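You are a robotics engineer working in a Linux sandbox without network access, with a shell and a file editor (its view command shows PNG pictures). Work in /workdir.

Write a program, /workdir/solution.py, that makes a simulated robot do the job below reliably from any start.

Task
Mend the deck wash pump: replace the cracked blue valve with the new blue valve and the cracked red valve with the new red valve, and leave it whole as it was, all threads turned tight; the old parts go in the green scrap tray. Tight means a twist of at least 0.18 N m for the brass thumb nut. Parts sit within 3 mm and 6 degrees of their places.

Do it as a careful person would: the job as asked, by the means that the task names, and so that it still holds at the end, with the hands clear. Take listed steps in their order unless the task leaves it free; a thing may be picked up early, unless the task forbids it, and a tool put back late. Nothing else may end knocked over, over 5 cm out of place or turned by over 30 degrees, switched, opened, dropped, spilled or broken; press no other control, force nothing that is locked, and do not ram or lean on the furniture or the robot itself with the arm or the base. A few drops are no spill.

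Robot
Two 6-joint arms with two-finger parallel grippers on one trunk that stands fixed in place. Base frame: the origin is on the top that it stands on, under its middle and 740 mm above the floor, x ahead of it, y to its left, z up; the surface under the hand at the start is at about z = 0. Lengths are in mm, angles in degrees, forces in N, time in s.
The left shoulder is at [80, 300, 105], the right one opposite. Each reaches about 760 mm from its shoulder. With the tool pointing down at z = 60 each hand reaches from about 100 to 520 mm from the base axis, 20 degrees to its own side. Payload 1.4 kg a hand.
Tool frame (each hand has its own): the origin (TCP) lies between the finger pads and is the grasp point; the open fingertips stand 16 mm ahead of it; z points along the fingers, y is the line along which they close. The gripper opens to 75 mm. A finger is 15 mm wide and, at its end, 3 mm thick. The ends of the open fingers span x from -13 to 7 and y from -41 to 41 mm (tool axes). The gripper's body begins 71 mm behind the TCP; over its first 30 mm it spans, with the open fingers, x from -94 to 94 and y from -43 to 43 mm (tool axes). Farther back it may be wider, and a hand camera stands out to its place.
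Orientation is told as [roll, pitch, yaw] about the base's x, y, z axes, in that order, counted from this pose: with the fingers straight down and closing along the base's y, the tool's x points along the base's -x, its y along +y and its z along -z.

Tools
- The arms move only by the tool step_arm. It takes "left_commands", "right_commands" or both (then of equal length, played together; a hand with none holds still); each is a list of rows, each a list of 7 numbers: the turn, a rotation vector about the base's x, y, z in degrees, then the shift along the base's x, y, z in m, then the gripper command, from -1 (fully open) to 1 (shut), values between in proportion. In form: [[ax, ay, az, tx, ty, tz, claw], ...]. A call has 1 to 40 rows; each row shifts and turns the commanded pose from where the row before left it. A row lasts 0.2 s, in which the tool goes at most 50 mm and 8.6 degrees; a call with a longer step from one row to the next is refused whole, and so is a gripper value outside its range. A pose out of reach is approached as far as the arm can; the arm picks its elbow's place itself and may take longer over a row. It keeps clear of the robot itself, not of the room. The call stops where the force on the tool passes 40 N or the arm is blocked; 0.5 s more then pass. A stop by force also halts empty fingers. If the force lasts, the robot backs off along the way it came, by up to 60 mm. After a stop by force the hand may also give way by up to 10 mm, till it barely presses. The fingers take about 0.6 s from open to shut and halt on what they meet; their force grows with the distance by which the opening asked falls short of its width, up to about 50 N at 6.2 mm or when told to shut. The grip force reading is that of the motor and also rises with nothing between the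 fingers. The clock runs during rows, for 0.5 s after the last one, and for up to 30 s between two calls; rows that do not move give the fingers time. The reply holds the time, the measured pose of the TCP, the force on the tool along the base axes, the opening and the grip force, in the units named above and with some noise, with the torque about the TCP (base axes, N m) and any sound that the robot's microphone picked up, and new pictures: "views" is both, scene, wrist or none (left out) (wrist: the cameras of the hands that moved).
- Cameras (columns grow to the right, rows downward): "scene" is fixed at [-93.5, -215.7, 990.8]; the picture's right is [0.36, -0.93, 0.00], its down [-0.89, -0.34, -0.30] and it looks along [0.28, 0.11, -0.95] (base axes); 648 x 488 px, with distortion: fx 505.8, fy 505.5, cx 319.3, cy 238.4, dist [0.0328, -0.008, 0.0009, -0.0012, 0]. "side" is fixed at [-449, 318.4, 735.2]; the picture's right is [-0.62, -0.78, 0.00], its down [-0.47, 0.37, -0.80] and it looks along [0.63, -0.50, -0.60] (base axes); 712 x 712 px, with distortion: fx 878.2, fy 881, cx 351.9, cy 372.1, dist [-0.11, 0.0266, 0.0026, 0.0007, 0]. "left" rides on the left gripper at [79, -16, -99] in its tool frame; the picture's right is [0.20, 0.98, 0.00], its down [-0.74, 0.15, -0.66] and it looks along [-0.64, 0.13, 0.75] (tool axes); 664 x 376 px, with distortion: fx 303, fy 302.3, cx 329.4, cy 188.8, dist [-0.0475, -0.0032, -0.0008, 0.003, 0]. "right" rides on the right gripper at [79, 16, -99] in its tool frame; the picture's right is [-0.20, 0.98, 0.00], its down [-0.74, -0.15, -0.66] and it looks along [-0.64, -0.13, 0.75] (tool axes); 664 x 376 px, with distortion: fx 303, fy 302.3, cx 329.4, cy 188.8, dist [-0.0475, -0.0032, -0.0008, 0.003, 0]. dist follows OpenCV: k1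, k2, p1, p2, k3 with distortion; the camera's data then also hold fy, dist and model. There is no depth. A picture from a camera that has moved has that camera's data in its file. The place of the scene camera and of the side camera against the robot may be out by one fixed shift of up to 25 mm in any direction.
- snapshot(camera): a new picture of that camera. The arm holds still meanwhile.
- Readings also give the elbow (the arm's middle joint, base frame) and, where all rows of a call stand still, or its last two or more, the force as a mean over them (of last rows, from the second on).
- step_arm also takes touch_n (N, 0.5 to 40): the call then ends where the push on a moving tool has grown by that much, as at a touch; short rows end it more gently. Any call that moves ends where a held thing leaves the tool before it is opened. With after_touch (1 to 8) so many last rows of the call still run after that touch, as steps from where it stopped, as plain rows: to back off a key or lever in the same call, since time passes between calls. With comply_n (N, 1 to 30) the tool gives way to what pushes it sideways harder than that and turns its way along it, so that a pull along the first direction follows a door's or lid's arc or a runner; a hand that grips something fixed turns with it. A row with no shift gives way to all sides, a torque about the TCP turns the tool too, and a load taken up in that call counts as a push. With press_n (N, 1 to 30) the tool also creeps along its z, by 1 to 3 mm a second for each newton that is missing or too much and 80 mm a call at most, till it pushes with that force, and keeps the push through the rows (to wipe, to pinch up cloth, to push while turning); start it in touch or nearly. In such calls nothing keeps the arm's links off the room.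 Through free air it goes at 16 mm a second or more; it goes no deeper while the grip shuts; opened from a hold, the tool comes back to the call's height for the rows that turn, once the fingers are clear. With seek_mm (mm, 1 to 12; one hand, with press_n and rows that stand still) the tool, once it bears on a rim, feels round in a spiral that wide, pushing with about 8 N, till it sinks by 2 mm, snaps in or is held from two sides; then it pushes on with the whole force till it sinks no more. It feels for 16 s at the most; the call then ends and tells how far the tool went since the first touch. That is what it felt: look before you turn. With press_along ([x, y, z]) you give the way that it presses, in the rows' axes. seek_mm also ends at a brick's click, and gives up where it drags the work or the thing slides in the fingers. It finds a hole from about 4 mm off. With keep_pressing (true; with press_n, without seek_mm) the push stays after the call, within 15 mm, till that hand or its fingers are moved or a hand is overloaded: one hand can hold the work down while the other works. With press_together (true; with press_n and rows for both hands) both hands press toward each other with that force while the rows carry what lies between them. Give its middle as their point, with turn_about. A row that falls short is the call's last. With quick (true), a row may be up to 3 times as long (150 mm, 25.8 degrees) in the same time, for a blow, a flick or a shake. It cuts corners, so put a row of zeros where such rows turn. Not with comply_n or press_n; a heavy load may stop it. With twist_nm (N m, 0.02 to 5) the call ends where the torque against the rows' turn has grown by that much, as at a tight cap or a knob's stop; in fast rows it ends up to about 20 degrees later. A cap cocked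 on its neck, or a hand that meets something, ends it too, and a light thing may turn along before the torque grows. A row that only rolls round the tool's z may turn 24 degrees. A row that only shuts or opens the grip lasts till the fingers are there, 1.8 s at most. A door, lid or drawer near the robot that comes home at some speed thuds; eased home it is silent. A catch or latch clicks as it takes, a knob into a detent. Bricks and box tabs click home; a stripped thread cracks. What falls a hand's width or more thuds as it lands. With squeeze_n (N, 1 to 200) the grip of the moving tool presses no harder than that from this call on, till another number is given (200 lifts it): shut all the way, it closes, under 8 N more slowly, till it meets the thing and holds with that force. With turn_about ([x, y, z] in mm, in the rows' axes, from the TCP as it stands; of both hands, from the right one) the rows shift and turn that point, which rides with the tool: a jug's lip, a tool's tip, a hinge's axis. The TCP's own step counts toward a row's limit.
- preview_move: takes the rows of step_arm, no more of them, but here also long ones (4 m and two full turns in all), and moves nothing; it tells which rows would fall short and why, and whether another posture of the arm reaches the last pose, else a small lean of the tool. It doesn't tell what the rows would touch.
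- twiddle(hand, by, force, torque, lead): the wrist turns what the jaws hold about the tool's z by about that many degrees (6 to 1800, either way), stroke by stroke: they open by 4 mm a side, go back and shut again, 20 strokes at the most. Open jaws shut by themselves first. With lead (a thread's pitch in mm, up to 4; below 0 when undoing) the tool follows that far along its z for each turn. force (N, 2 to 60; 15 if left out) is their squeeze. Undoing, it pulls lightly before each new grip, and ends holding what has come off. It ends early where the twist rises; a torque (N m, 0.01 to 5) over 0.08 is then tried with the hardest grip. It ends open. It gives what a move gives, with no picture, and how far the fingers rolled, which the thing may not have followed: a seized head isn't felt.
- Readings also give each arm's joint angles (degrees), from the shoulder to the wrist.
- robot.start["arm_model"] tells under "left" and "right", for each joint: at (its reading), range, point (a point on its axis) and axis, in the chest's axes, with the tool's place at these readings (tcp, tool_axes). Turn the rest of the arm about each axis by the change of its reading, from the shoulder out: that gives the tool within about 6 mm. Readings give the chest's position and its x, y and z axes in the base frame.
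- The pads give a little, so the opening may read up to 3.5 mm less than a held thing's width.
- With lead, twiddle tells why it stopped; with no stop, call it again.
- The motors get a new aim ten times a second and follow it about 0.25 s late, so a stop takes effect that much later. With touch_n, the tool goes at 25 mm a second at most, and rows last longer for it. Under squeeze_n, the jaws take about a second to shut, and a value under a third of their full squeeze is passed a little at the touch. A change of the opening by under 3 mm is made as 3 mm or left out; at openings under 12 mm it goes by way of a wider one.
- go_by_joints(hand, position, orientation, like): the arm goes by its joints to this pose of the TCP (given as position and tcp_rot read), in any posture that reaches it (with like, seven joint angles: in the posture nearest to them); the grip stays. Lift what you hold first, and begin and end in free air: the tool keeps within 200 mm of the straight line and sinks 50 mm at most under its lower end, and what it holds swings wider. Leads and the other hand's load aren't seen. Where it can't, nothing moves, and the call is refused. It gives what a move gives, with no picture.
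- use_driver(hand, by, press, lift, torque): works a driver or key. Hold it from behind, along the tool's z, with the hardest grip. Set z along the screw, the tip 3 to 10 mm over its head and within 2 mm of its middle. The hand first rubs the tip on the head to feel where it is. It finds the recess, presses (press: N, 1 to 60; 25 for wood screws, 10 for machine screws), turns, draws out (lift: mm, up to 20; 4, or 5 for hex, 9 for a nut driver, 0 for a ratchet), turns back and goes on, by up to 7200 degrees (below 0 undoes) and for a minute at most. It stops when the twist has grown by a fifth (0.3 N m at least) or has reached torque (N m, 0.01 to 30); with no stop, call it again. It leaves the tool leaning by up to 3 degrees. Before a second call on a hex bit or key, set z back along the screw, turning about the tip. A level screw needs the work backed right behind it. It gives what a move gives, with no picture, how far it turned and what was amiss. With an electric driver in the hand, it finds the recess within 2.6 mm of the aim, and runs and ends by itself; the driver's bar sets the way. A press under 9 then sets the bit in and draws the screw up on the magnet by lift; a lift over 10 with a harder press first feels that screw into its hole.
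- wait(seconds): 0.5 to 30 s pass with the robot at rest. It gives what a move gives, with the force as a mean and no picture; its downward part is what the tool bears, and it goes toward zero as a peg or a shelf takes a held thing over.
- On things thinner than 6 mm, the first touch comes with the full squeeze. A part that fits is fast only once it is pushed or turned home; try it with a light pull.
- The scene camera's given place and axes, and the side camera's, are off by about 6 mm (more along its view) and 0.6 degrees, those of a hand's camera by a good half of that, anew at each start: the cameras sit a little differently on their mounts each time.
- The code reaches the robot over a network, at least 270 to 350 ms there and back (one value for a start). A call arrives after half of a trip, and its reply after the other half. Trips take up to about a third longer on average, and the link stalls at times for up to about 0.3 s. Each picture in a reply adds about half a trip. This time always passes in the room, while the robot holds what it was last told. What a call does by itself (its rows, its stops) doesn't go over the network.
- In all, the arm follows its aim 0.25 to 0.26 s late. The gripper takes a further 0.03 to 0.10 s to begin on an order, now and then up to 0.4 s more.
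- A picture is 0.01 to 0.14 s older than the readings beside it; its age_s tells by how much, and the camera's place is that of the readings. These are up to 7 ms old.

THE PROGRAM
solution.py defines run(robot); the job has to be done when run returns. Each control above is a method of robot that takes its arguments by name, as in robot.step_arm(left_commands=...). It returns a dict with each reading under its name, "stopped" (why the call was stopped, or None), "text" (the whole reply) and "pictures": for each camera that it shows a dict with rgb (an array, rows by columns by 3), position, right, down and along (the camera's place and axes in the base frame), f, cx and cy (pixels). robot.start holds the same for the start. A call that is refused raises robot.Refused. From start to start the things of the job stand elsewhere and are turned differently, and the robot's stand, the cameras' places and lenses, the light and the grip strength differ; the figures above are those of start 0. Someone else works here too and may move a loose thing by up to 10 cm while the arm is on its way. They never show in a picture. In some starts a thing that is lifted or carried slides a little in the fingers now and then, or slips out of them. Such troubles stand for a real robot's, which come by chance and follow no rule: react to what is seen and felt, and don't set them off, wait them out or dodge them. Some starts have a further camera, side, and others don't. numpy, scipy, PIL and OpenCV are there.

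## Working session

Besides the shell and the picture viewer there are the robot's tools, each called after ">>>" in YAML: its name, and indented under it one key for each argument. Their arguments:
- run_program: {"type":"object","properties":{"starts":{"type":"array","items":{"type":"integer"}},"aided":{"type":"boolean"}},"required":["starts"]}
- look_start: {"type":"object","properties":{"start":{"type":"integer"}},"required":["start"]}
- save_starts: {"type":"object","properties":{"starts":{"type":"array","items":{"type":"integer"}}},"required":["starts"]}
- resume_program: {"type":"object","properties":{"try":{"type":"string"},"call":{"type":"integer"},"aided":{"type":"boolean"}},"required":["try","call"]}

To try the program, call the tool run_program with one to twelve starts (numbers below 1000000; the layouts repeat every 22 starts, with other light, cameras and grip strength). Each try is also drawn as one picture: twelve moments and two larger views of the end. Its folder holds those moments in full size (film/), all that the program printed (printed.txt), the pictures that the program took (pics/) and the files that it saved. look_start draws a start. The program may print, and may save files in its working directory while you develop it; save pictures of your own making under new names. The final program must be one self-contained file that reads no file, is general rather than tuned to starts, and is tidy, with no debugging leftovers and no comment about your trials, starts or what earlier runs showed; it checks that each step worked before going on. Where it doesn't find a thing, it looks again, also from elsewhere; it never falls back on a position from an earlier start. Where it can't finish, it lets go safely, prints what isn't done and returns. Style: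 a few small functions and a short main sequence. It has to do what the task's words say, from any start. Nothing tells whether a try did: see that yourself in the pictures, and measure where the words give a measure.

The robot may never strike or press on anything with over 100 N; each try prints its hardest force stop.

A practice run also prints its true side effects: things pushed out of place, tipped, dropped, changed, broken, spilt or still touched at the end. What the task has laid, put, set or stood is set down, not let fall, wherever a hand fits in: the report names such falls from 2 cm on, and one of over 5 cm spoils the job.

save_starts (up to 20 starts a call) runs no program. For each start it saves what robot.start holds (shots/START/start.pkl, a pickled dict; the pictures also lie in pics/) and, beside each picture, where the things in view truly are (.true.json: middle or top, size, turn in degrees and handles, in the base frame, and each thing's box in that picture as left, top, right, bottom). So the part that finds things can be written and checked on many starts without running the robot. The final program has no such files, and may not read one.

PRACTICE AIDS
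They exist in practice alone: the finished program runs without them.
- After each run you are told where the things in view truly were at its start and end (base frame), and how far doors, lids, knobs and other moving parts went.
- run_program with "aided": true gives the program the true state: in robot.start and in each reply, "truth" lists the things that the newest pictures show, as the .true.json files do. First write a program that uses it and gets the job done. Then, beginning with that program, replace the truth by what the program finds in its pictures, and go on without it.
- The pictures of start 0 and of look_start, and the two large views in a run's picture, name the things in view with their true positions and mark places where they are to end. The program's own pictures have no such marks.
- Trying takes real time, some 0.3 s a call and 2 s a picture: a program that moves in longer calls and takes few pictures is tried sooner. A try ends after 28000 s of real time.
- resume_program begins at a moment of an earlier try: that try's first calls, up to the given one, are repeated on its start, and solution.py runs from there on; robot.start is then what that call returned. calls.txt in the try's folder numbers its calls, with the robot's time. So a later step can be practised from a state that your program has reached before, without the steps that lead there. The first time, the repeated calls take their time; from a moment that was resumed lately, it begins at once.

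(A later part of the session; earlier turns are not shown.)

```bash
cd /workdir; wc -l dev/*.py | tail -30; cat dev/h_job.py
```

```text
    43 dev/t_pool.py
    12 dev/t_prev.py
    10 dev/t_prev10.py
    23 dev/t_prev2.py
    22 dev/t_prev3.py
    39 dev/t_prev4.py
    15 dev/t_prev5.py
    19 dev/t_prev6.py
    15 dev/t_prev7.py
    15 dev/t_prev8.py
    17 dev/t_prev9.py
    11 dev/t_route.py
    10 dev/t_scene.py
    29 dev/t_shape.py
    52 dev/t_smoke.py
    24 dev/t_tilt.py
     9 dev/t_track.py
    25 dev/t_two.py
    25 dev/t_valve.py
    26 dev/t_wide.py
     7 dev/t_x.py
    12 dev/t_zoom.py
     9 dev/tab.py
     7 dev/top.py
     7 dev/tri0.py
    24 dev/x_bound.py
    27 dev/x_carve.py
    54 dev/x_nut.py
    18 dev/x_prev.py
  5102 total
# ---------------------------------------------------------------- picking up and putting down

YAWS, LEANS, SIDE_LEANS = np.arange(0, 360, 15), (0, 12, 24, 35, 45, -12, -24, -34), (0, -8, 8, -16, 16)
FLEX = 1.5  # mm by which the readings go on past a touch


def ground_of(thing):
    return apply(thing.pose, thing.shape.skin)[:, 2].min() if thing.toppled else thing.pose[2, 3]


def tip_height(thing):
    """How high over the ground the fingertips are to stand when they shut on the thing."""
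    return max(thing.grip.tips, apply(thing.pose, thing.grip.middle * UP)[2] - 10.5 - ground_of(thing))


def grasps(thing):
    """Tool poses round the resting thing, and how unwelcome each is."""
    pose, grip = thing.pose, thing.grip
    place, lying = apply(pose, grip.middle * UP), 25 < tilt(pose) < 155
    tips, poses, costs = ground_of(thing) + tip_height(thing), [], []
    for lean, side in itertools.product(LEANS, (0,) if thing.shape is HEAD else SIDE_LEANS):
        hand = TOOL_DOWN @ turn(y=-lean) @ turn(x=side) @ shift(1.7 * (thing.shape is not NUT) + lean / 20, side / 10, 8 - FINGER_END)
        lowest = apply(hand, [(x, 0, FINGER_END) for x in FINGER[0][1:3]])[:, 2].min() - abs(side) * grip.opening / 145
        hand[2, 3] += tips - lowest
        for yaw in (0, 180, -10, 10, 170, 190) if lying else YAWS:
            poses.append(shift(*place[:2]) @ turn(z=yaw_of(pose) + yaw) @ hand)
            if thing.toppled:
                cost = 20 + 20 * pose[:3, 2] @ poses[-1][:3, 2] + abs(lean) / 20 + (abs(wrap(yaw, 180)) / 3 if lying else -abs(lean) / 6)
            else:
                cost = (lean / 13) ** 2 + {VALVE: abs(wrap(yaw, 60)) / 10, NUT: 12 * bool(lean or side), HEAD: 0}[thing.shape]
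            costs.append(cost + (side / 5) ** 2)
    return np.array(poses), np.array(costs)


def headroom(thing, pose):
    """How high the thing has to be lifted from this pose to be clear of what stands round it."""
    return 30 if pose[2, 3] < 50 else {NUT: 15, VALVE: 30, HEAD: 40}[thing.shape]


def yaws_in_place(thing):
    return YAWS if thing.shape is VALVE else np.array([0])


def awkwardness(arm, thing, holds, target):
    """How awkward each hold (a tool pose in the thing's frame, at all yaws in turn) is at the target."""
    costs = arm.rate(target @ holds, headroom(thing, target), thing.grip.opening, thing)[0]
    return costs if thing.shape is HEAD else costs.reshape(-1, len(YAWS)).min(1).repeat(len(YAWS))


def pick(arm, thing, target=None):
    """Take the thing up, with a grasp that also serves at the target; a small thing's level is felt first."""
    def goal(height):
        return shift(*thing.middle - middle + height * UP) @ goals[index]

    thing.grip, planned, middle = thing.grips[int(thing.toppled)], thing.pose, thing.middle
    goals, costs = grasps(thing)
    if target is not None and not thing.toppled:
        costs += np.minimum(awkwardness(arm, thing, inv(planned) @ goals, target), 30 if thing.shape is HEAD else 12)
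    if thing.shape is VALVE:
        goals, costs = np.vstack([goals @ shift(x) for x in (0, -4, 4)]), np.r_[costs, costs + 3, costs + 3]
    costs += sum(3 * likeness(tried, goals) for tried in thing.tried)
    feel = 0 if thing.shape is HEAD or thing.carrier is arm.bench.pump else tip_height(thing) - thing.grip.ledge
    arm.opening = thing.grip.opening
    index, lift = arm.approach(shift(z=-feel) @ goals, costs, headroom(thing, planned), thing.grip.opening, thing)
    thing.tried.append(goals[index])
    for height in (min(lift - feel, 75 + 60 * goals[index][2, 0]), 20):
        arm.settle(goal(height), 1.2)
        look_at(arm, thing, snapshot(arm))
        if norm(thing.middle - middle) > 20 or norm((thing.pose - planned)[:3, 2]) > 0.5:
            raise Trouble(f"the {thing.name} is not where it was")
        if not arm.has_room(goal(-feel), thing):
            raise Trouble(f"there is no room for this grasp on the {thing.name}")
    arm.settle(goal(18), 0.8)
    touched = arm.lower(goal(-feel - 11 if feel else 0))
    level = (arm.pose - goal(-feel))[2, 3] + FLEX
    log("level", touched, level, to_twist(inv(goal(0)) @ arm.pose))
    if touched and level > 8 or feel and not touched:
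        raise Trouble(f"the fingers do not feel the {thing.lose()} where it seems to be")
    if feel:
        thing.put(shift(z=level) @ thing.pose, thing.carrier)
        arm.move(goal(1), step=5)
    see_closely(arm, thing, 0.5 if level < 4 else 2.5)
    arm.rebase()
    arm.move(goal(0), step=2, touch_n=8)
    log("grasp miss", to_twist(inv(goal(0)) @ arm.pose), "lean", np.degrees(np.arcsin(-goal(0)[2, :2])).round(), "lift", lift)
    close_on(arm, thing)
    arm.rise(lift - feel)


def see_closely(arm, thing, level_doubt):
    view = snapshot(arm)
    if thing.carrier is arm.bench.pump:
        see_pump(arm, view)
    if not sight(arm, view, thing, level_doubt):
        raise Trouble(f"the {thing.name} is not between the fingers")


def close_on(arm, thing):
    """Shut the fingers on the thing, which comes to lie square and midway between them."""
    if abs(arm.grip(0, squeeze_n=thing.grip.squeeze) - thing.grip.width) > 3:
        arm.grip(thing.grip.opening)
        raise Trouble(f"the fingers missed the {thing.lose()}")
    thing.put(thing.pose, arm)
    thing.tried.clear()
    middle = apply(thing.local, thing.grip.middle * UP)
    if thing.shape is not HEAD:
        thing.local = shift(*middle) @ turn(y=heading(thing.local[[2, 0], 2])) @ shift(z=-thing.grip.middle)
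    thing.taken = thing.local = shift(y=-middle[1]) @ thing.local


def bring(arm, targets, costs):
    """Carry the load to above the best of these poses; that pose and the height above it."""
    thing = arm.load
    sight_load(arm, snapshot(arm))
    index, lift = arm.approach(np.array(targets) @ inv(thing.local), costs, headroom(thing, targets[0]), thing.grip.opening, thing)
    return targets[index], lift


def let_go(arm, rest, carrier, lift):
    """Open the fingers on a load that rests about at this pose, and see that it stays there."""
    thing = arm.load
    thing.put(rest, carrier)
    arm.grip(thing.grip.opening)
    arm.rise(min(lift, 24))
    try:
        look_at(arm, thing, snapshot(arm))
    finally:
        arm.rise(lift - 24)


def set_down(arm, places, carrier=None, tilts=None):
    """Put the load down at the best of these places, at the least of these tilts that the hand can manage."""
    thing = arm.load
    tilts = tilts or [min((0, *thing.tilts), key=lambda angle: abs(angle - tilt(thing.pose)))]
    rests = [laid for laid in map(thing.laid, {sign * angle for angle in tilts for sign in (-1, 1)}) if tilt(laid @ inv(thing.local)) > 130]
    target, lift = bring(arm, [shift(*place) @ turn(z=yaw) @ laid for laid in rests for place in places for yaw in YAWS],
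                         [tilt(laid) / 3 + rank / 4 for laid in rests for rank in range(len(places)) for _ in YAWS])
    arm.settle(shift(z=30) @ target @ inv(thing.local), 2)
    view = snapshot(arm)
    sight_load(arm, view)
    if carrier:
        before = carrier.middle
        look_at(arm, carrier, view)
        if norm(carrier.middle - before) > 12:
            raise Trouble(f"the {carrier.name} is not where it was")
        target = shift(*carrier.middle - before) @ target
    arm.lower(shift(z=-8) @ target @ inv(thing.local))
    log("set down", thing.name, (thing.pose - target)[:3, 3], "tilt", tilt(target))
    if thing.pose[2, 3] > target[2, 3] + (14 if carrier else 9):
        arm.rise(lift)
        arm.bench.bare[norm(TABLE - target[:3, 3], axis=1) < 30] = False
        raise Trouble(f"the {thing.name} met something on its way down")
    let_go(arm, shift(*(thing.pose - target)[:2, 3]) @ target, carrier, lift)


def fetch(arm, thing, target=None):
    """Get the thing into the hand with a hold that serves at the target; to that end it may be stood elsewhere first."""
    def serves():
        if thing.shape is NUT:
            return tilt(thing.local) > 174
        return awkwardness(arm, thing, np.array([turn(z=yaw) for yaw in yaws_in_place(thing)]) @ inv(thing.local), target).min() < np.inf

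    for _ in range(6):
        locate(arm, thing)
        if arm.load is thing and not thing.toppled and serves():
            return
        if arm.load is thing:
            set_down(arm, free_spots(arm, thing), tilts=range(0, 181, 10))
        else:
            pick(arm, thing, target)
    raise Trouble(f"the {thing.name} will not stand up")


def line_up(arm, local, height):
    """Hold the load at this height over a pose on the pump, as seen in one picture of both; the tool's pose down there."""
    thing = arm.load
    for attempt in range(4):
        view = snapshot(arm)
        seen = see_pump(arm, view)
        sight_load(arm, view)
        miss = to_twist(inv(seen @ local @ shift(z=height)) @ thing.pose)
        log("line up", thing.name, miss)
        if attempt == 3 or norm(miss[3:5]) + abs(miss[2]) * (thing.shape is HEAD) < 0.8 and abs(miss[5]) < 2.5:
            return seen @ local @ inv(thing.local)
        arm.settle(arm.eased(seen @ local @ shift(z=height) @ inv(thing.local)), 0.6)


def fit_in(arm):
    """Put the load into its place on the pump."""
    thing, pump = arm.load, arm.bench.pump
    yaws = yaws_in_place(thing)
    target, lift = bring(arm, [pump.pose @ thing.home @ turn(z=yaw) for yaw in yaws], 3.0 * (yaws % 60 > 0))
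    local = inv(pump.pose) @ target
    arm.settle(target @ shift(z=thing.entry + 12) @ inv(thing.local), 2)
    for attempt in range(3):
        level = line_up(arm, local, thing.entry + 4)[2, 3]
        arm.lower(shift(z=level - arm.pose[2, 3] - 4) @ arm.pose)
        log("fit in", thing.name, to_twist(inv(pump.pose @ local) @ thing.pose))
        if arm.pose[2, 3] > level + 4:
            arm.send(arm.still(3), press_n=8, seek_mm=4, press_along=[0, 0, -1])
            arm.goal = arm.told
            log("sought", thing.name, to_twist(inv(pump.pose @ local) @ thing.pose))
        if arm.pose[2, 3] < level + 4:
            let_go(arm, pump.pose @ local, pump, lift)
            log("fitted", thing.name, to_twist(inv(thing.home) @ thing.local))
            if thing.at_home:
                return
            break
        arm.rise(level + thing.entry + 4 - arm.pose[2, 3])
    raise Trouble(f"the {thing.name} does not go into its place")


# ---------------------------------------------------------------- the nuts

SWEEP, PITCH, NUT_GRIP = 120, 1.0, NUT_KIND.grips[0]
LEAD = PITCH * 2 * SWEEP / 360


def over_stud(arm, nut, height, roll):
    """The tool round the nut's stud, set for a nut that stands so high over its home."""
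    place = apply(arm.bench.pump.pose @ nut.home, (NUT_GRIP.tips + FINGER_END + height) * UP)
    return arm.eased(pointing_down(place, arm.bearing(place) + roll))


def stroke(arm, nut, heights, rolls, step=22):
    """Rows that roll the tool round the stud."""
    shares = np.linspace(0, 1, int(abs(rolls[1] - rolls[0]) / step) + 2)[1:]
    poses = [over_stud(arm, nut, np.interp(t, (0, 1), heights), np.interp(t, (0, 1), rolls)) for t in shares]
    return arm.rows(arm.solve(poses), turning=24)


def wind_back(arm, nut, height, roll):
    """Open the fingers and roll back for the next stroke."""
    rows = arm.rows(arm.solve([over_stud(arm, nut, height, -roll)])) + arm.still()
    arm.opening = 36
    arm.send(rows + arm.still() + stroke(arm, nut, (height, height), (-roll, roll)) + arm.still())
    arm.goal[2, 3] = arm.told[2, 3]
    arm.rebase(0.3)
    arm.opening = 0


def comes_off(arm, nut, height, roll):
    """Whether the gripped nut follows a light pull."""
    for pull, limit in ((3.5, -3.5), (6.5, -5)):
        arm.move(over_stud(arm, nut, height + pull, roll), step=1.8)
        if arm.reading("ft_force")[2] < limit:
            return False
    return True


def reach_stud(arm, nut, height, roll):
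    """Bring the open fingers down round a nut that is on its stud."""
    arm.opening, nut.grip = NUT_GRIP.opening, NUT_GRIP
    if not arm.travel(arm.solve([over_stud(arm, nut, height + 24, roll)])[0]):
        raise Trouble(f"the {arm.side} hand finds no way to the nut")
    for above in (24, 14):
        arm.settle(over_stud(arm, nut, height + above, roll), 1.5)
        see_pump(arm, snapshot(arm))
    arm.settle(over_stud(arm, nut, height, roll))


def unscrew(arm, nut):
    """Turn the nut off its stud and hold it above."""
    height = (nut.local - nut.home)[2, 3]
    reach_stud(arm, nut, height + 0.5, -SWEEP)
    arm.bench.pump.doubt(2)
    arm.opening = 0
    for _ in range(16):
        arm.send(arm.still() + stroke(arm, nut, (height + 0.5, height + 0.5 + LEAD), (-SWEEP, SWEEP)) + arm.still(), squeeze_n=NUT_GRIP.squeeze)
        if abs(arm.reading("grip_width") - NUT_GRIP.width) > 4:
            raise Trouble(f"the fingers missed the {nut.lose()}")
        height = min(height + LEAD, 7)
        nut.local = nut.home @ shift(z=height)
        if height > 5 and comes_off(arm, nut, height + 0.5, SWEEP):
            nut.put(nut.pose @ shift(z=6), arm)
            nut.taken = nut.local
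            arm.rise(16)
            return
        wind_back(arm, nut, height + 0.5, -SWEEP)
    raise Trouble("the nut does not come off")


def start_thread(arm, nut):
    """Set the held nut on its stud and turn it until a light pull no longer lifts it."""
    pump = arm.bench.pump
    if not arm.travel(arm.solve([over_stud(arm, nut, nut.entry + 18, SWEEP)])[0]):
        raise Trouble(f"the {arm.side} hand finds no way to the stud")
    arm.settle(over_stud(arm, nut, nut.entry + 10, SWEEP), 2)
    local = nut.home @ turn(z=yaw_of(inv(pump.pose) @ nut.pose))
    level = line_up(arm, local, nut.entry + 3)[2, 3]
    arm.lower(shift(z=level - arm.pose[2, 3] + nut.entry - 6) @ arm.pose, 4)
    height = (arm.pose - over_stud(arm, nut, 0, SWEEP))[2, 3]
    log("on stud", to_twist(inv(pump.pose @ local) @ nut.pose), height)
    for count in range(3):
        arm.send(stroke(arm, nut, (height - 0.5, height - 0.5 - LEAD), (SWEEP, -SWEEP)) + arm.still())
        log("first stroke", (arm.pose - over_stud(arm, nut, height, -SWEEP))[2, 3])
        if not comes_off(arm, nut, height - LEAD, -SWEEP):
            nut.put(pump.pose @ nut.home @ shift(z=5), pump)
            return height - LEAD
        arm.send(stroke(arm, nut, (height + 5, height + 5), (-SWEEP, SWEEP)) + arm.still())
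        arm.move(over_stud(arm, nut, height - 1, SWEEP), step=1.5)
    raise Trouble("the nut does not take the thread")


def run_down(arm, nut, height):
    """Turn the nut down its stud until it bears on the head."""
    for count in range(14):
        wind_back(arm, nut, height, SWEEP)
        low = max(height - LEAD, 0)
        if arm.send(arm.still() + stroke(arm, nut, (height, low), (SWEEP, -SWEEP)) + arm.still(), squeeze_n=NUT_GRIP.squeeze, twist_nm=0.12):
            nut.local = nut.home
            return
        height = low
    raise Trouble("the nut does not draw tight")


def tighten(arm, nut):
    """Turn the nut on in small steps until the wrist bears a good deal more than the twist that is asked for."""
    for attempt in range(4):
        arm.grip(36)
        arm.rebase()
        roll = wrap(heading(-arm.pose[:, 0]) - arm.bearing(nut.pose[:, 3]))
        arm.send(stroke(arm, nut, (0.5, 0.5), (roll, 30)) + arm.still())
        arm.settle(over_stud(arm, nut, 0.5, 30))
        arm.grip(0, squeeze_n=45)
        arm.send(arm.still(3))
        for roll in range(24, -40, -6):
            arm.move(over_stud(arm, nut, 0.5, roll))
            if arm.reading("wrist_torque")[2] > 0.33:
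                arm.grip(NUT_GRIP.opening)
                arm.rise(26)
                return
    raise Trouble("the nut does not draw tight")


# ---------------------------------------------------------------- the job

def park(arm, thing):
    """Take a nut or the head off the pump and stand it on a free place."""
    locate(arm, thing)
    spots = free_spots(arm, thing)
    if thing.shape is NUT and thing.carrier is arm.bench.pump:
        unscrew(arm, thing)
    if arm.load is not thing:
        pick(arm, thing)
    set_down(arm, spots)


def scrap(arm, valve):
    tray = arm.bench.tray
    locate(arm, tray)
    locate(arm, valve)
    places = apply(tray.pose, [(x, 0, TRAY_FLOOR) for x in (-23, 23)])
    if valve.carrier not in (tray, arm):
        pick(arm, valve)
    if valve.carrier is arm:
        set_down(arm, places, tray)
    if valve.carrier is not tray:
        raise Trouble(f"the {valve.name} is not in the tray")


def check_scrap(arm, *valves):
    """Look afresh where the tray and the valves are, and put back any that is not in it."""
    for thing in (*valves, arm.bench.tray):
        if thing.pose is not None and thing is not arm.load:
            thing.lose()
    for valve in valves:
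        scrap(arm, valve)


def mount(arm, thing):
    locate(arm, thing)
    if not thing.at_home:
        fetch(arm, thing, arm.bench.pump.pose @ thing.home)
        fit_in(arm)


def fasten(arm, nut):
    locate(arm, nut)
    if nut.carrier is arm.bench.pump:
        height = (nut.local - nut.home)[2, 3]
        reach_stud(arm, nut, height, -SWEEP)
    else:
        fetch(arm, nut)
        height = start_thread(arm, nut)
    arm.bench.pump.doubt(2)
    run_down(arm, nut, height)
    tighten(arm, nut)
    look_at(arm, nut, snapshot(arm))
    log("nut", to_twist(inv(nut.home) @ nut.local))
    if not nut.at_home:
        raise Trouble("the nut is not down on the head")


def persist(step, arm, *things):
    """Do a step; if it goes wrong, take it up again from where things then stand."""
    outward = 0
    for attempts_left in range(11, -1, -1):
        try:
            arm.other.tuck(outward)
            return step(arm, *things)
        except Trouble as trouble:
            log("TROUBLE", trouble)
            if not attempts_left:
                raise
            arm.back_off()
            if isinstance(trouble, OutOfReach):
                withdraw(arm)
                arm, outward = arm.other, 75


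def withdraw(arm):
    """Stand any load down, on a free place or else right where it is, and draw the hand back."""
    with contextlib.suppress(Trouble):
        if arm.load:
            set_down(arm, free_spots(arm, arm.load))
    with contextlib.suppress(Trouble):
        if arm.load:
            arm.lower(shift(z=-arm.load.pose[2, 3] - 8) @ arm.pose)
            arm.load.lose()
            arm.back_off()
        arm.tuck()


def plan(bench):
    """The steps of the job, each with the arm that is to try it first and the things that it concerns."""
    left, right, (left_nut, right_nut) = bench.left, bench.right, bench.nuts
    return [(get_bearings, right), (locate, right, bench.tray, *bench.new),
            (park, right, right_nut), (park, left, left_nut), (park, left, bench.head),
            (scrap, right, bench.old[0]), (mount, right, bench.new[0]),
            (scrap, right, bench.old[1]), (mount, right, bench.new[1]),
            (mount, left, bench.head), (fasten, left, left_nut), (fasten, right, right_nut),
            (check_scrap, right, *bench.old)]


def run(robot):
    bench = Bench(robot)
    steps = plan(bench)
    try:
        for arm in bench.arms:
            arm.draw_back()
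        while steps:
            persist(*steps[0])
            steps.pop(0)
        print("The pump is mended and the cracked valves are in the scrap tray.")
    except Trouble as trouble:
        print(f"Stopped, because {trouble}. Not done:")
        for step, _, *things in steps:
            print("-", step.__name__.replace("_", " "), ", ".join(thing.name for thing in things))
    for arm in bench.arms:
        withdraw(arm)
```

```bash
cd /workdir; cat dev/g_bench.py
```

```text
# ---------------------------------------------------------------- keeping track of the things

# A grip: the height of its middle on the thing, those of the fingertips and of the face under them over the ground,
# widths (mm) and force (N).
Grip = namedtuple("Grip", "middle tips ledge width opening squeeze")
# A kind: its distinct yaws, the tilts at which it can lie, the heights over its home at which it can rest,
# the height over its home at which it enters, and its grips when it stands and when it has toppled.
Kind = namedtuple("Kind", "shape bulk height yaws tilts perches entry grips", defaults=((), (), 0, ()))
NUT_KIND = Kind(NUT, NUT, NUT_HEIGHT, (0,), (45, 90, 180), (5.7,), 7,
                (Grip(10.6, 2.5, 0, 27, 42, 25), Grip(10.6, 2.5, 0, 27, 46, 25)))
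VALVE_KIND = Kind(VALVE, VALVE, 25, (0, -15, 15, 30), (90, 110, 180), (0,), 10,
                  (Grip(20, 14.5, 12, 12.4, 21, 30), Grip(6, 2.5, 0, 24, 44, 25)))
HEAD_KIND = Kind(HEAD, HEAD, 40, range(-90, 90, 15), (), (0, 15, 29), 29, (Grip(33, 25, 22, 33, 52, 45),))
TRAY_KIND = Kind(TRAY, TRAY_WALLS, 25, range(-90, 90, 15))


class Thing:
    """A loose thing, with its pose on what carries it: the pump, the tray, a hand, or the table (None)."""

    def __init__(self, name, kind, colour, carrier=None, home=None):
        self.__dict__.update(kind._asdict())
        self.name, self.colour, self.carrier, self.home = name, colour, carrier, home
        self.local = home if carrier else None
        self.last = self.grip = self.taken = None
        self.tried = []

    @property
    def pose(self):
        if self.carrier is None:
            return self.local
        return None if self.carrier.pose is None else self.carrier.pose @ self.local

    @property
    def middle(self):
        return apply(self.pose, self.height / 2 * UP)

    @property
    def toppled(self):
        return tilt(self.pose) > 25

    @property
    def at_home(self):
        miss = (self.local - self.home)[:3, 3] if isinstance(self.carrier, Pump) else np.full(3, np.inf)
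        return norm(miss[:2]) < 3 and abs(miss[2]) < 3.5

    def laid(self, angle):
        """Its pose when it rests on the ground at this tilt, with its middle over the origin."""
        pose = turn(y=angle) @ shift(z=-self.height / 2)
        return shift(z=-apply(pose, self.shape.skin)[:, 2].min() if angle else self.height / 2) @ pose

    def put(self, pose, carrier=None):
        self.carrier, self.local = carrier, pose if carrier is None else inv(carrier.pose) @ pose

    def lose(self):
        self.last, self.carrier, self.local = self.pose, None, None
        return self.name


class Pump:
    name, bulk, carrier = "pump", OPEN_PUMP, None

    def __init__(self, calibration):
        self.calibration = calibration

    @property
    def pose(self):
        return self.calibration.pump()

    def doubt(self, millimetres):
        self.calibration.move_pump(self.pose, millimetres)


class Bench:
    """The robot and all that it knows of the things before it."""

    def __init__(self, robot):
        self.robot, self.reply = robot, dict(robot.start)
        chest = np.array(self.reply["chest position"])
        self.calibration = Calibration({s: Joints(self.reply["arm_model"][s], chest) for s in ("right", "left")})
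        self.right, self.left = self.arms = Arm(self, "right"), Arm(self, "left")
        self.pump, self.tray = Pump(self.calibration), Thing("scrap tray", TRAY_KIND, "green")
        self.head = Thing("pump head", HEAD_KIND, "grey", self.pump, shift(z=BODY_TOP))
        self.nuts = [Thing("thumb nut", NUT_KIND, "brass", self.pump, shift(x, 0, HEAD_TOP)) for x in ENDS]
        self.old = [Thing(f"cracked {colour} valve", VALVE_KIND, colour, self.pump, shift(x, 0, SEAT_FLOOR))
                    for colour, x in (("blue", -SEAT_X), ("red", SEAT_X))]
        self.new = [Thing(f"new {valve.colour} valve", VALVE_KIND, valve.colour, home=valve.home) for valve in self.old]
        self.leaflet = Thing("leaflet", Kind(LEAFLET, LEAFLET, 262, ()), "white")
        self.things = [self.leaflet, self.tray, self.head, *self.nuts, *self.old, *self.new]
        self.bare = np.zeros(len(TABLE), bool)

    def call(self, tool, **arguments):
        try:
            reply = getattr(self.robot, tool)(**arguments)
        except self.robot.Refused as refusal:
            for arm in self.arms:
                arm.goal = arm.told
            raise Trouble(f"the robot refused a call ({refusal})") from refusal
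        self.reply.update(reply)
        return reply

    def known(self, *but):
        return [thing for thing in self.things if thing not in but and thing.pose is not None]

    def scenery(self, *but):
        """The solids and poses of all things whose place is known."""
        return [(thing.bulk, thing.pose) for thing in [self.pump] * (self.pump not in but) + self.known(*but)]

    def shelves(self):
        """The level faces onto which a small thing can fall: their pose and half sizes, and whether it is the tray."""
        faces = [(self.pump, 8.6, (69, 52)), (self.pump, BODY_TOP, (74, 34)), (self.head, 22, (74, 28)), (self.tray, TRAY_FLOOR, (50, 40))]
        return [(thing.pose @ shift(z=z), half, thing is self.tray) for thing, z, half in faces if thing.pose is not None]

    def pump_as_it_stands(self):
        """The pump's shape, and the things that are part of it."""
        if not self.head.at_home:
            return OPEN_PUMP, []
        if all(nut.carrier is self.pump and nut.local[2, 3] < HEAD_TOP + 0.5 for nut in self.nuts):
            return WHOLE_PUMP, [self.head, *self.nuts, *self.old, *self.new]
        return CLOSED_PUMP, [self.head]


# ---------------------------------------------------------------- looking

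def aim(arm, view):
    view.camera = arm.bench.calibration.camera(arm.side, arm.angles, view.told)
    view.blockers = [(fingers(round(arm.reading("grip_width"))), arm.pose), (POLE, np.eye(4))]
    return view


def snapshot(arm):
    return aim(arm, View(arm.bench.call("snapshot", camera=arm.side)["pictures"][arm.side]))


def sight_fingers(arm, view):
    """Learn from the open fingers how the camera sits on the hand."""
    calibration, (shape, tool) = arm.bench.calibration, view.blockers.pop(0)
    fit = search(view, shape, [tool], spread(0.3, 0.3, 0.3, 3, 3, 3), 22, tries=1)
    if fit.share > 0.45:
        calibration.add(lambda values: inv(view.told @ from_twist(calibration.errors(arm.side, values)[12:])) @ arm.told,
                        inv(view.camera) @ fit.pose, inv(fit.information) + spread(0.2, 0.2, 0.2, 0.4, 0.2, 0.4))
    DEBUG(view, f"fingers {fit.share:.2f}")
    aim(arm, view)


def sight_pump(arm, view, wide=False):
    """The pump's fit in this picture, which also refines the calibration; None if it isn't seen."""
    def predict(values):
        return inv(calibration.camera(arm.side, arm.angles, view.told, values)) @ calibration.pump(values)

    bench, calibration = arm.bench, arm.bench.calibration
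    shape, parts = bench.pump_as_it_stands()
    others, (covariance, play) = bench.scenery(bench.pump, *parts), calibration.expect(predict, arm.pose)
    if wide:
        fit = hunt(view, shape, bench.pump.pose, covariance, others)
    else:
        fit = search(view, shape, [bench.pump.pose], 2 * covariance + spread(0, 0, 0.3, 1, 1, 0), 12, others)
    DEBUG(view, f"pump {arm.side} {fit.share:.2f} {fit.amount:.0f} {to_twist(inv(arm.pose) @ bench.pump.pose @ inv(fit.pose) @ arm.pose)}", (shape, fit.pose), *others)
    if fit.share < (0.4 if wide else 0.3) or fit.merit() < (14 if wide else 9):
        return None
    seen = inv(view.camera) @ fit.pose
    calibration.add(predict, seen, inv(fit.information + 1e-4 * np.eye(6)) + play)
    aim(arm, view)
    return view.camera @ seen


def see_pump(arm, view):
    """The pump's pose as seen in this picture; if it is not there, it is looked for anew."""
    seen = sight_pump(arm, view)
    if seen is None:
        arm.rise(25)
        arm.bench.pump.doubt(35)
        calibrate(arm, 2)
        raise Trouble("the pump is not where it was")
    return seen


def fit_thing(view, thing, guesses, freedom, doubt, others):
    """The thing's fit within about so many millimetres of the guesses; None unless its edges and its colour agree."""
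    def agreement(fit):
        return view.overlap(thing.shape, fit.pose, thing.colour, others)

    radius = int(doubt * view.lens[0, 0] / norm(guesses[0][:3, 3] - view.camera[:3, 3])) + 2
    fit = search(view, thing.shape, guesses, freedom, radius, others, tries=min(len(guesses), 24), upright=True,
                 judge=lambda fit: np.sqrt(fit.merit()) * agreement(fit) ** 2)
    overlap = agreement(fit)
    DEBUG(view, f"{thing.name} {fit.share:.2f} {fit.amount:.0f} col {overlap:.2f} t{tilt(fit.pose):.0f} d {(fit.pose - guesses[0])[:3, 3]}", (thing.shape, fit.pose), *others, thing=thing, pose=fit.pose)
    good = np.all(np.greater((fit.share, fit.amount, overlap), (0.33, 25, 0.65) if thing.shape is HEAD else (0.18, 6, 0.45)))
    fit.share *= overlap
    return fit if good else None


def on_level(thing, doubt, level_doubt=0.02):
    """The freedom of a thing that rests on a level face."""
    return spread(0.02, 0.02, 8, doubt, doubt, 2 if thing.shape is HEAD else level_doubt)


def sight(arm, view, thing, level_doubt=2.5):
    """Whether the thing is seen about where it was thought to stand; its pose is brought up to date."""
    doubts = (4, 0.02) if thing.carrier is arm.bench.pump else (10, level_doubt)
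    guesses = [thing.pose @ turn(z=yaw) for yaw in (thing.yaws if thing.shape is VALVE else [0])]
    fit = fit_thing(view, thing, guesses, on_level(thing, *doubts), doubts[0], arm.bench.scenery(thing))
    if fit:
        thing.put(fit.pose, thing.carrier)
    return fit is not None


def sight_load(arm, view):
    """Bring up to date how the load lies between the fingers, where it may have slid down."""
    thing = arm.load
    if thing.shape is HEAD:
        fit = fit_thing(view, thing, [thing.pose], spread(2, 2, 3, 2, 2, 3), 4, arm.bench.scenery(thing))
    else:
        guesses = [shift(z=-slide) @ arm.pose @ thing.taken for slide in (0, 4, 8)]
        fit = fit_thing(view, thing, guesses, spread(0.02, 0.02, 0.02, 0.5, 0.5, 1), 0, arm.bench.scenery(thing))
    if fit:
        thing.put(fit.pose, arm)


def candidates(bench, view, thing):
    """Where the thing may be, going by this picture: what would carry it, guesses at its pose, and their doubt."""
    others = bench.scenery(thing)
    rests = [[turn(z=yaw) for yaw in thing.yaws]]
    if thing.last is not None:
        rests += [[turn(z=yaw) @ thing.laid(angle) for yaw in (range(0, 360, 20) if angle < 180 else [0])] for angle in thing.tilts]
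        yield bench.pump, [bench.pump.pose @ thing.home @ shift(z=z) @ turn(z=yaw) for z in thing.perches
                           for yaw in (thing.yaws if thing.shape is VALVE else [0])] if thing.perches else [], 2
    if thing.shape is HEAD:
        offsets = itertools.product(range(-80, 81, 40), repeat=2)
        yield None, [shift(*thing.last[:2, 3] + offset) @ turn(z=yaw_of(thing.last)) @ pose for offset in offsets for pose in rests[0]], 25
        return
    size = np.ptp(thing.shape.skin[:, :2], axis=0).prod()
    for shelf, half, in_tray in [(np.eye(4), None, False)] + bench.shelves() * (thing is not bench.tray):
        for place, area in view.blobs(thing.colour, shelf[2, 3] + thing.height / 2):
            near = norm(TABLE[:, :2] - place[:2], axis=1) < np.sqrt(size) + 15
            on_it = bench.bare[near].sum() > 0.2 * near.sum() if half is None else np.all(np.abs(apply(inv(shelf), place)[:2]) < half)
            if 0.15 * size < area < 3 * size and on_it and view.sees(place[None], others, 3)[0]:
                for poses in rests:
                    yield bench.tray if in_tray else None, shift(*place[:2], shelf[2, 3]) @ poses, np.sqrt(size) / 4


def discover(arm, view, thing):
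    """Whether the thing is seen anywhere in this picture, and for the most part."""
    bench, found = arm.bench, []
    for carrier, guesses, doubt in candidates(bench, view, thing):
        freedom = on_level(thing, min(2 * doubt, 10), 0.02 if carrier is bench.pump else 2.5)
        fit = len(guesses) and fit_thing(view, thing, guesses, freedom, doubt, bench.scenery(thing))
        if fit and view.sees(apply(fit.pose, thing.shape.skin)).mean() > 0.7:
            middle = apply(fit.pose, thing.height / 2 * UP)
            if all(norm(other.middle - middle) > 15 for other in bench.known(thing) if other.shape is thing.shape):
                as_before = thing.last is not None and abs(tilt(fit.pose) - tilt(thing.last)) < 10
                found.append((fit.merit() * fit.amount * (1 + 0.1 * (carrier is bench.pump) + 0.1 * as_before), fit.pose, carrier))
    if found:
        thing.put(*max(found, key=lambda entry: entry[0])[1:])
    return bool(found)


def look_at(arm, thing, view):
    """See that the thing still stands where it did, or where it has gone."""
    if thing.carrier is arm.bench.pump:
        see_pump(arm, view)
    doubtful = thing.last is not None and thing.tilts and thing.carrier is not arm.bench.pump
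    if not doubtful and sight(arm, view, thing):
        return
    place = thing.pose, thing.carrier
    thing.lose()
    if discover(arm, view, thing):
        return
    thing.put(*place)
    if thing.toppled or not sight(arm, view, thing):
        raise Trouble(f"the {thing.lose()} is not where it was")


def scan(arm, weights):
    """Pictures of the table, each from where the most of its weighted places that are still unseen show."""
    if not arm.load:
        arm.grip(OPEN)
    view = snapshot(arm)
    mount, (hand, _), scenery = inv(arm.pose) @ view.camera, view.blockers[0], arm.bench.scenery(arm.load) + [(POLE, np.eye(4))]
    postures = np.array([arm.TUCKED + (bearing, *stretch, 0, roll) for bearing in range(-90, 151, 20)
                         for stretch in ((0, 0, 0), (18, -14, 0)) for roll in (-95, -50, 0, 50, 95)])
    postures = postures[arm.gaps(postures).min(1) > 15]
    shown = []
    for tool in arm.joints.bent(postures, arm.errors):
        view.camera, view.blockers = tool @ mount, []
        near = (weights > 0) & (norm(TABLE - view.camera[:3, 3], axis=1) < 400) & view.sees(TABLE, border=30)
        near[near] = view.sees(TABLE[near], [(hand, tool), *scenery], 5)
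        shown.append(near)
    shown, weights = np.array(shown), weights.copy()
    for _ in range(10):
        best = np.argmax(shown @ weights - 1e-3 * norm(postures - arm.angles, axis=1))
        if arm.travel(postures[best]):
            view = snapshot(arm)
            note_bare_table(arm.bench, view)
            yield view
            weights[shown[best]] *= 0.2
        shown[best] = False


def note_bare_table(bench, view):
    """Mark which places show nothing but the table's own colour."""
    seen = view.sees(TABLE, bench.scenery(), 3) & (norm(TABLE - view.camera[:3, 3], axis=1) < 430)
    if seen.sum() > 100:
        bench.bare[seen] = view.sample(view.table_mask(TABLE[seen]), TABLE[seen])
        DEBUG(view, "bare", marks=(TABLE[seen], bench.bare[seen]))


def locate(arm, *things):
    """Look over the table until the place of each of these things is known."""
    missing = [thing for thing in things if thing.pose is None]
    if missing:
        near = (arm.bench.pump.pose if missing[0].last is None else missing[0].last)[:3, 3] * (1, 1, 0)
        for view in scan(arm, np.exp(-norm(TABLE - near, axis=1) / 110) * (norm(TABLE - arm.joints.foot, axis=1) < 450)):
            missing = [thing for thing in missing if not discover(arm, view, thing)]
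            if not missing:
                return
        raise OutOfReach(f"the {missing[0].name} is nowhere to be seen")


def free_spots(arm, thing):
    """Some places in easy reach with bare table all round them; small things leave those by the pump to the head.

    The longer the search goes on, the less it asks for."""
    bench, foot = arm.bench, arm.joints.foot
    reach = norm(TABLE - foot, axis=1)
    costs = 2 * np.abs(reach - 240) + (norm(TABLE - bench.pump.pose[:3, 3], axis=1) if thing.shape is HEAD else np.abs(TABLE - foot)[:, 1])
    views, free = scan(arm, ((reach > 100) & (reach < 370) & (TABLE[:, 0] > 90)) * 1.0), []
    taken = np.any([np.min(shape.gaps(apply(inv(pose), TABLE[:, None] + UP * 10)), 0) < 10 for shape, pose in bench.scenery(thing)], 0)
    for ease in (0, 0, 0, 0, 0, 4, 8, 12, 16, 20, 24):
        radius = 92 - ease / 2 if thing.shape is HEAD else 55 - ease
        usable = (reach > 170) & (reach < 340 + ease) & (TABLE[:, 0] > 100) & (np.abs(TABLE[:, 1]) < 345 + ease)
        for spot in TABLE[usable][np.argsort(costs[usable])]:
            disc = norm(TABLE - spot, axis=1) < radius
            if bench.bare[disc].mean() > 0.95 and not taken[disc].any() and all(norm(spot - other) > 25 for other in free):
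                free.append(spot)
        if free:
            return free[:6]
        next(views, None)
    raise Trouble("there is no free place on the table")


def get_bearings(first):
    """Find the pump and the leaflet from afar, then learn from close by how each arm and its camera are truly set."""
    bench = first.bench
    for outward in (0, 60, 30):
        for arm in bench.arms:
            arm.tuck(outward)
        cameras = [camera for camera in ("scene", "side") if camera in bench.robot.start["pictures"]]
        views = [View(bench.call("snapshot", camera=camera)["pictures"][camera]) for camera in cameras]
        fit, view = max(zip(map(find_pump, views), views), key=lambda pair: pair[0].merit())
        if fit.share > 0.3:
            break
    else:
        raise Trouble("the pump is nowhere to be seen")
    bench.calibration.move_pump(fit.pose, 18)
    bench.leaflet.put(find_leaflet(view))
    for arm in (first.other, first):
        calibrate(arm, 3)
        arm.tuck()
    bench.leaflet.put(shift(*(bench.pump.pose - fit.pose)[:2, 3]) @ bench.leaflet.pose)
    log("leaflet", to_twist(bench.leaflet.pose))


def calibrate(arm, wanted):
    """Look at the pump from several sides, until it has been made out in so many pictures."""
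    sightings = 0
    for back, height, roll in [(40, 205, 0), (15, 195, -45), (25, 195, 45)] * 3:
        middle = arm.bench.pump.pose[:3, 3]
        yaw = arm.bearing(middle) + roll
        outward = turn(z=yaw)[:3, 0]
        if arm.travel(arm.solve([arm.eased(pointing_down(middle - back * outward + height * UP, yaw), 4)])[0]):
            view = snapshot(arm)
            if arm.opening == OPEN:
                sight_fingers(arm, view)
            sightings += sight_pump(arm, view, wide=sightings < 2) is not None
        if sightings == wanted:
            return
    raise Trouble(f"the {arm.side} hand's camera does not make out the pump")
```

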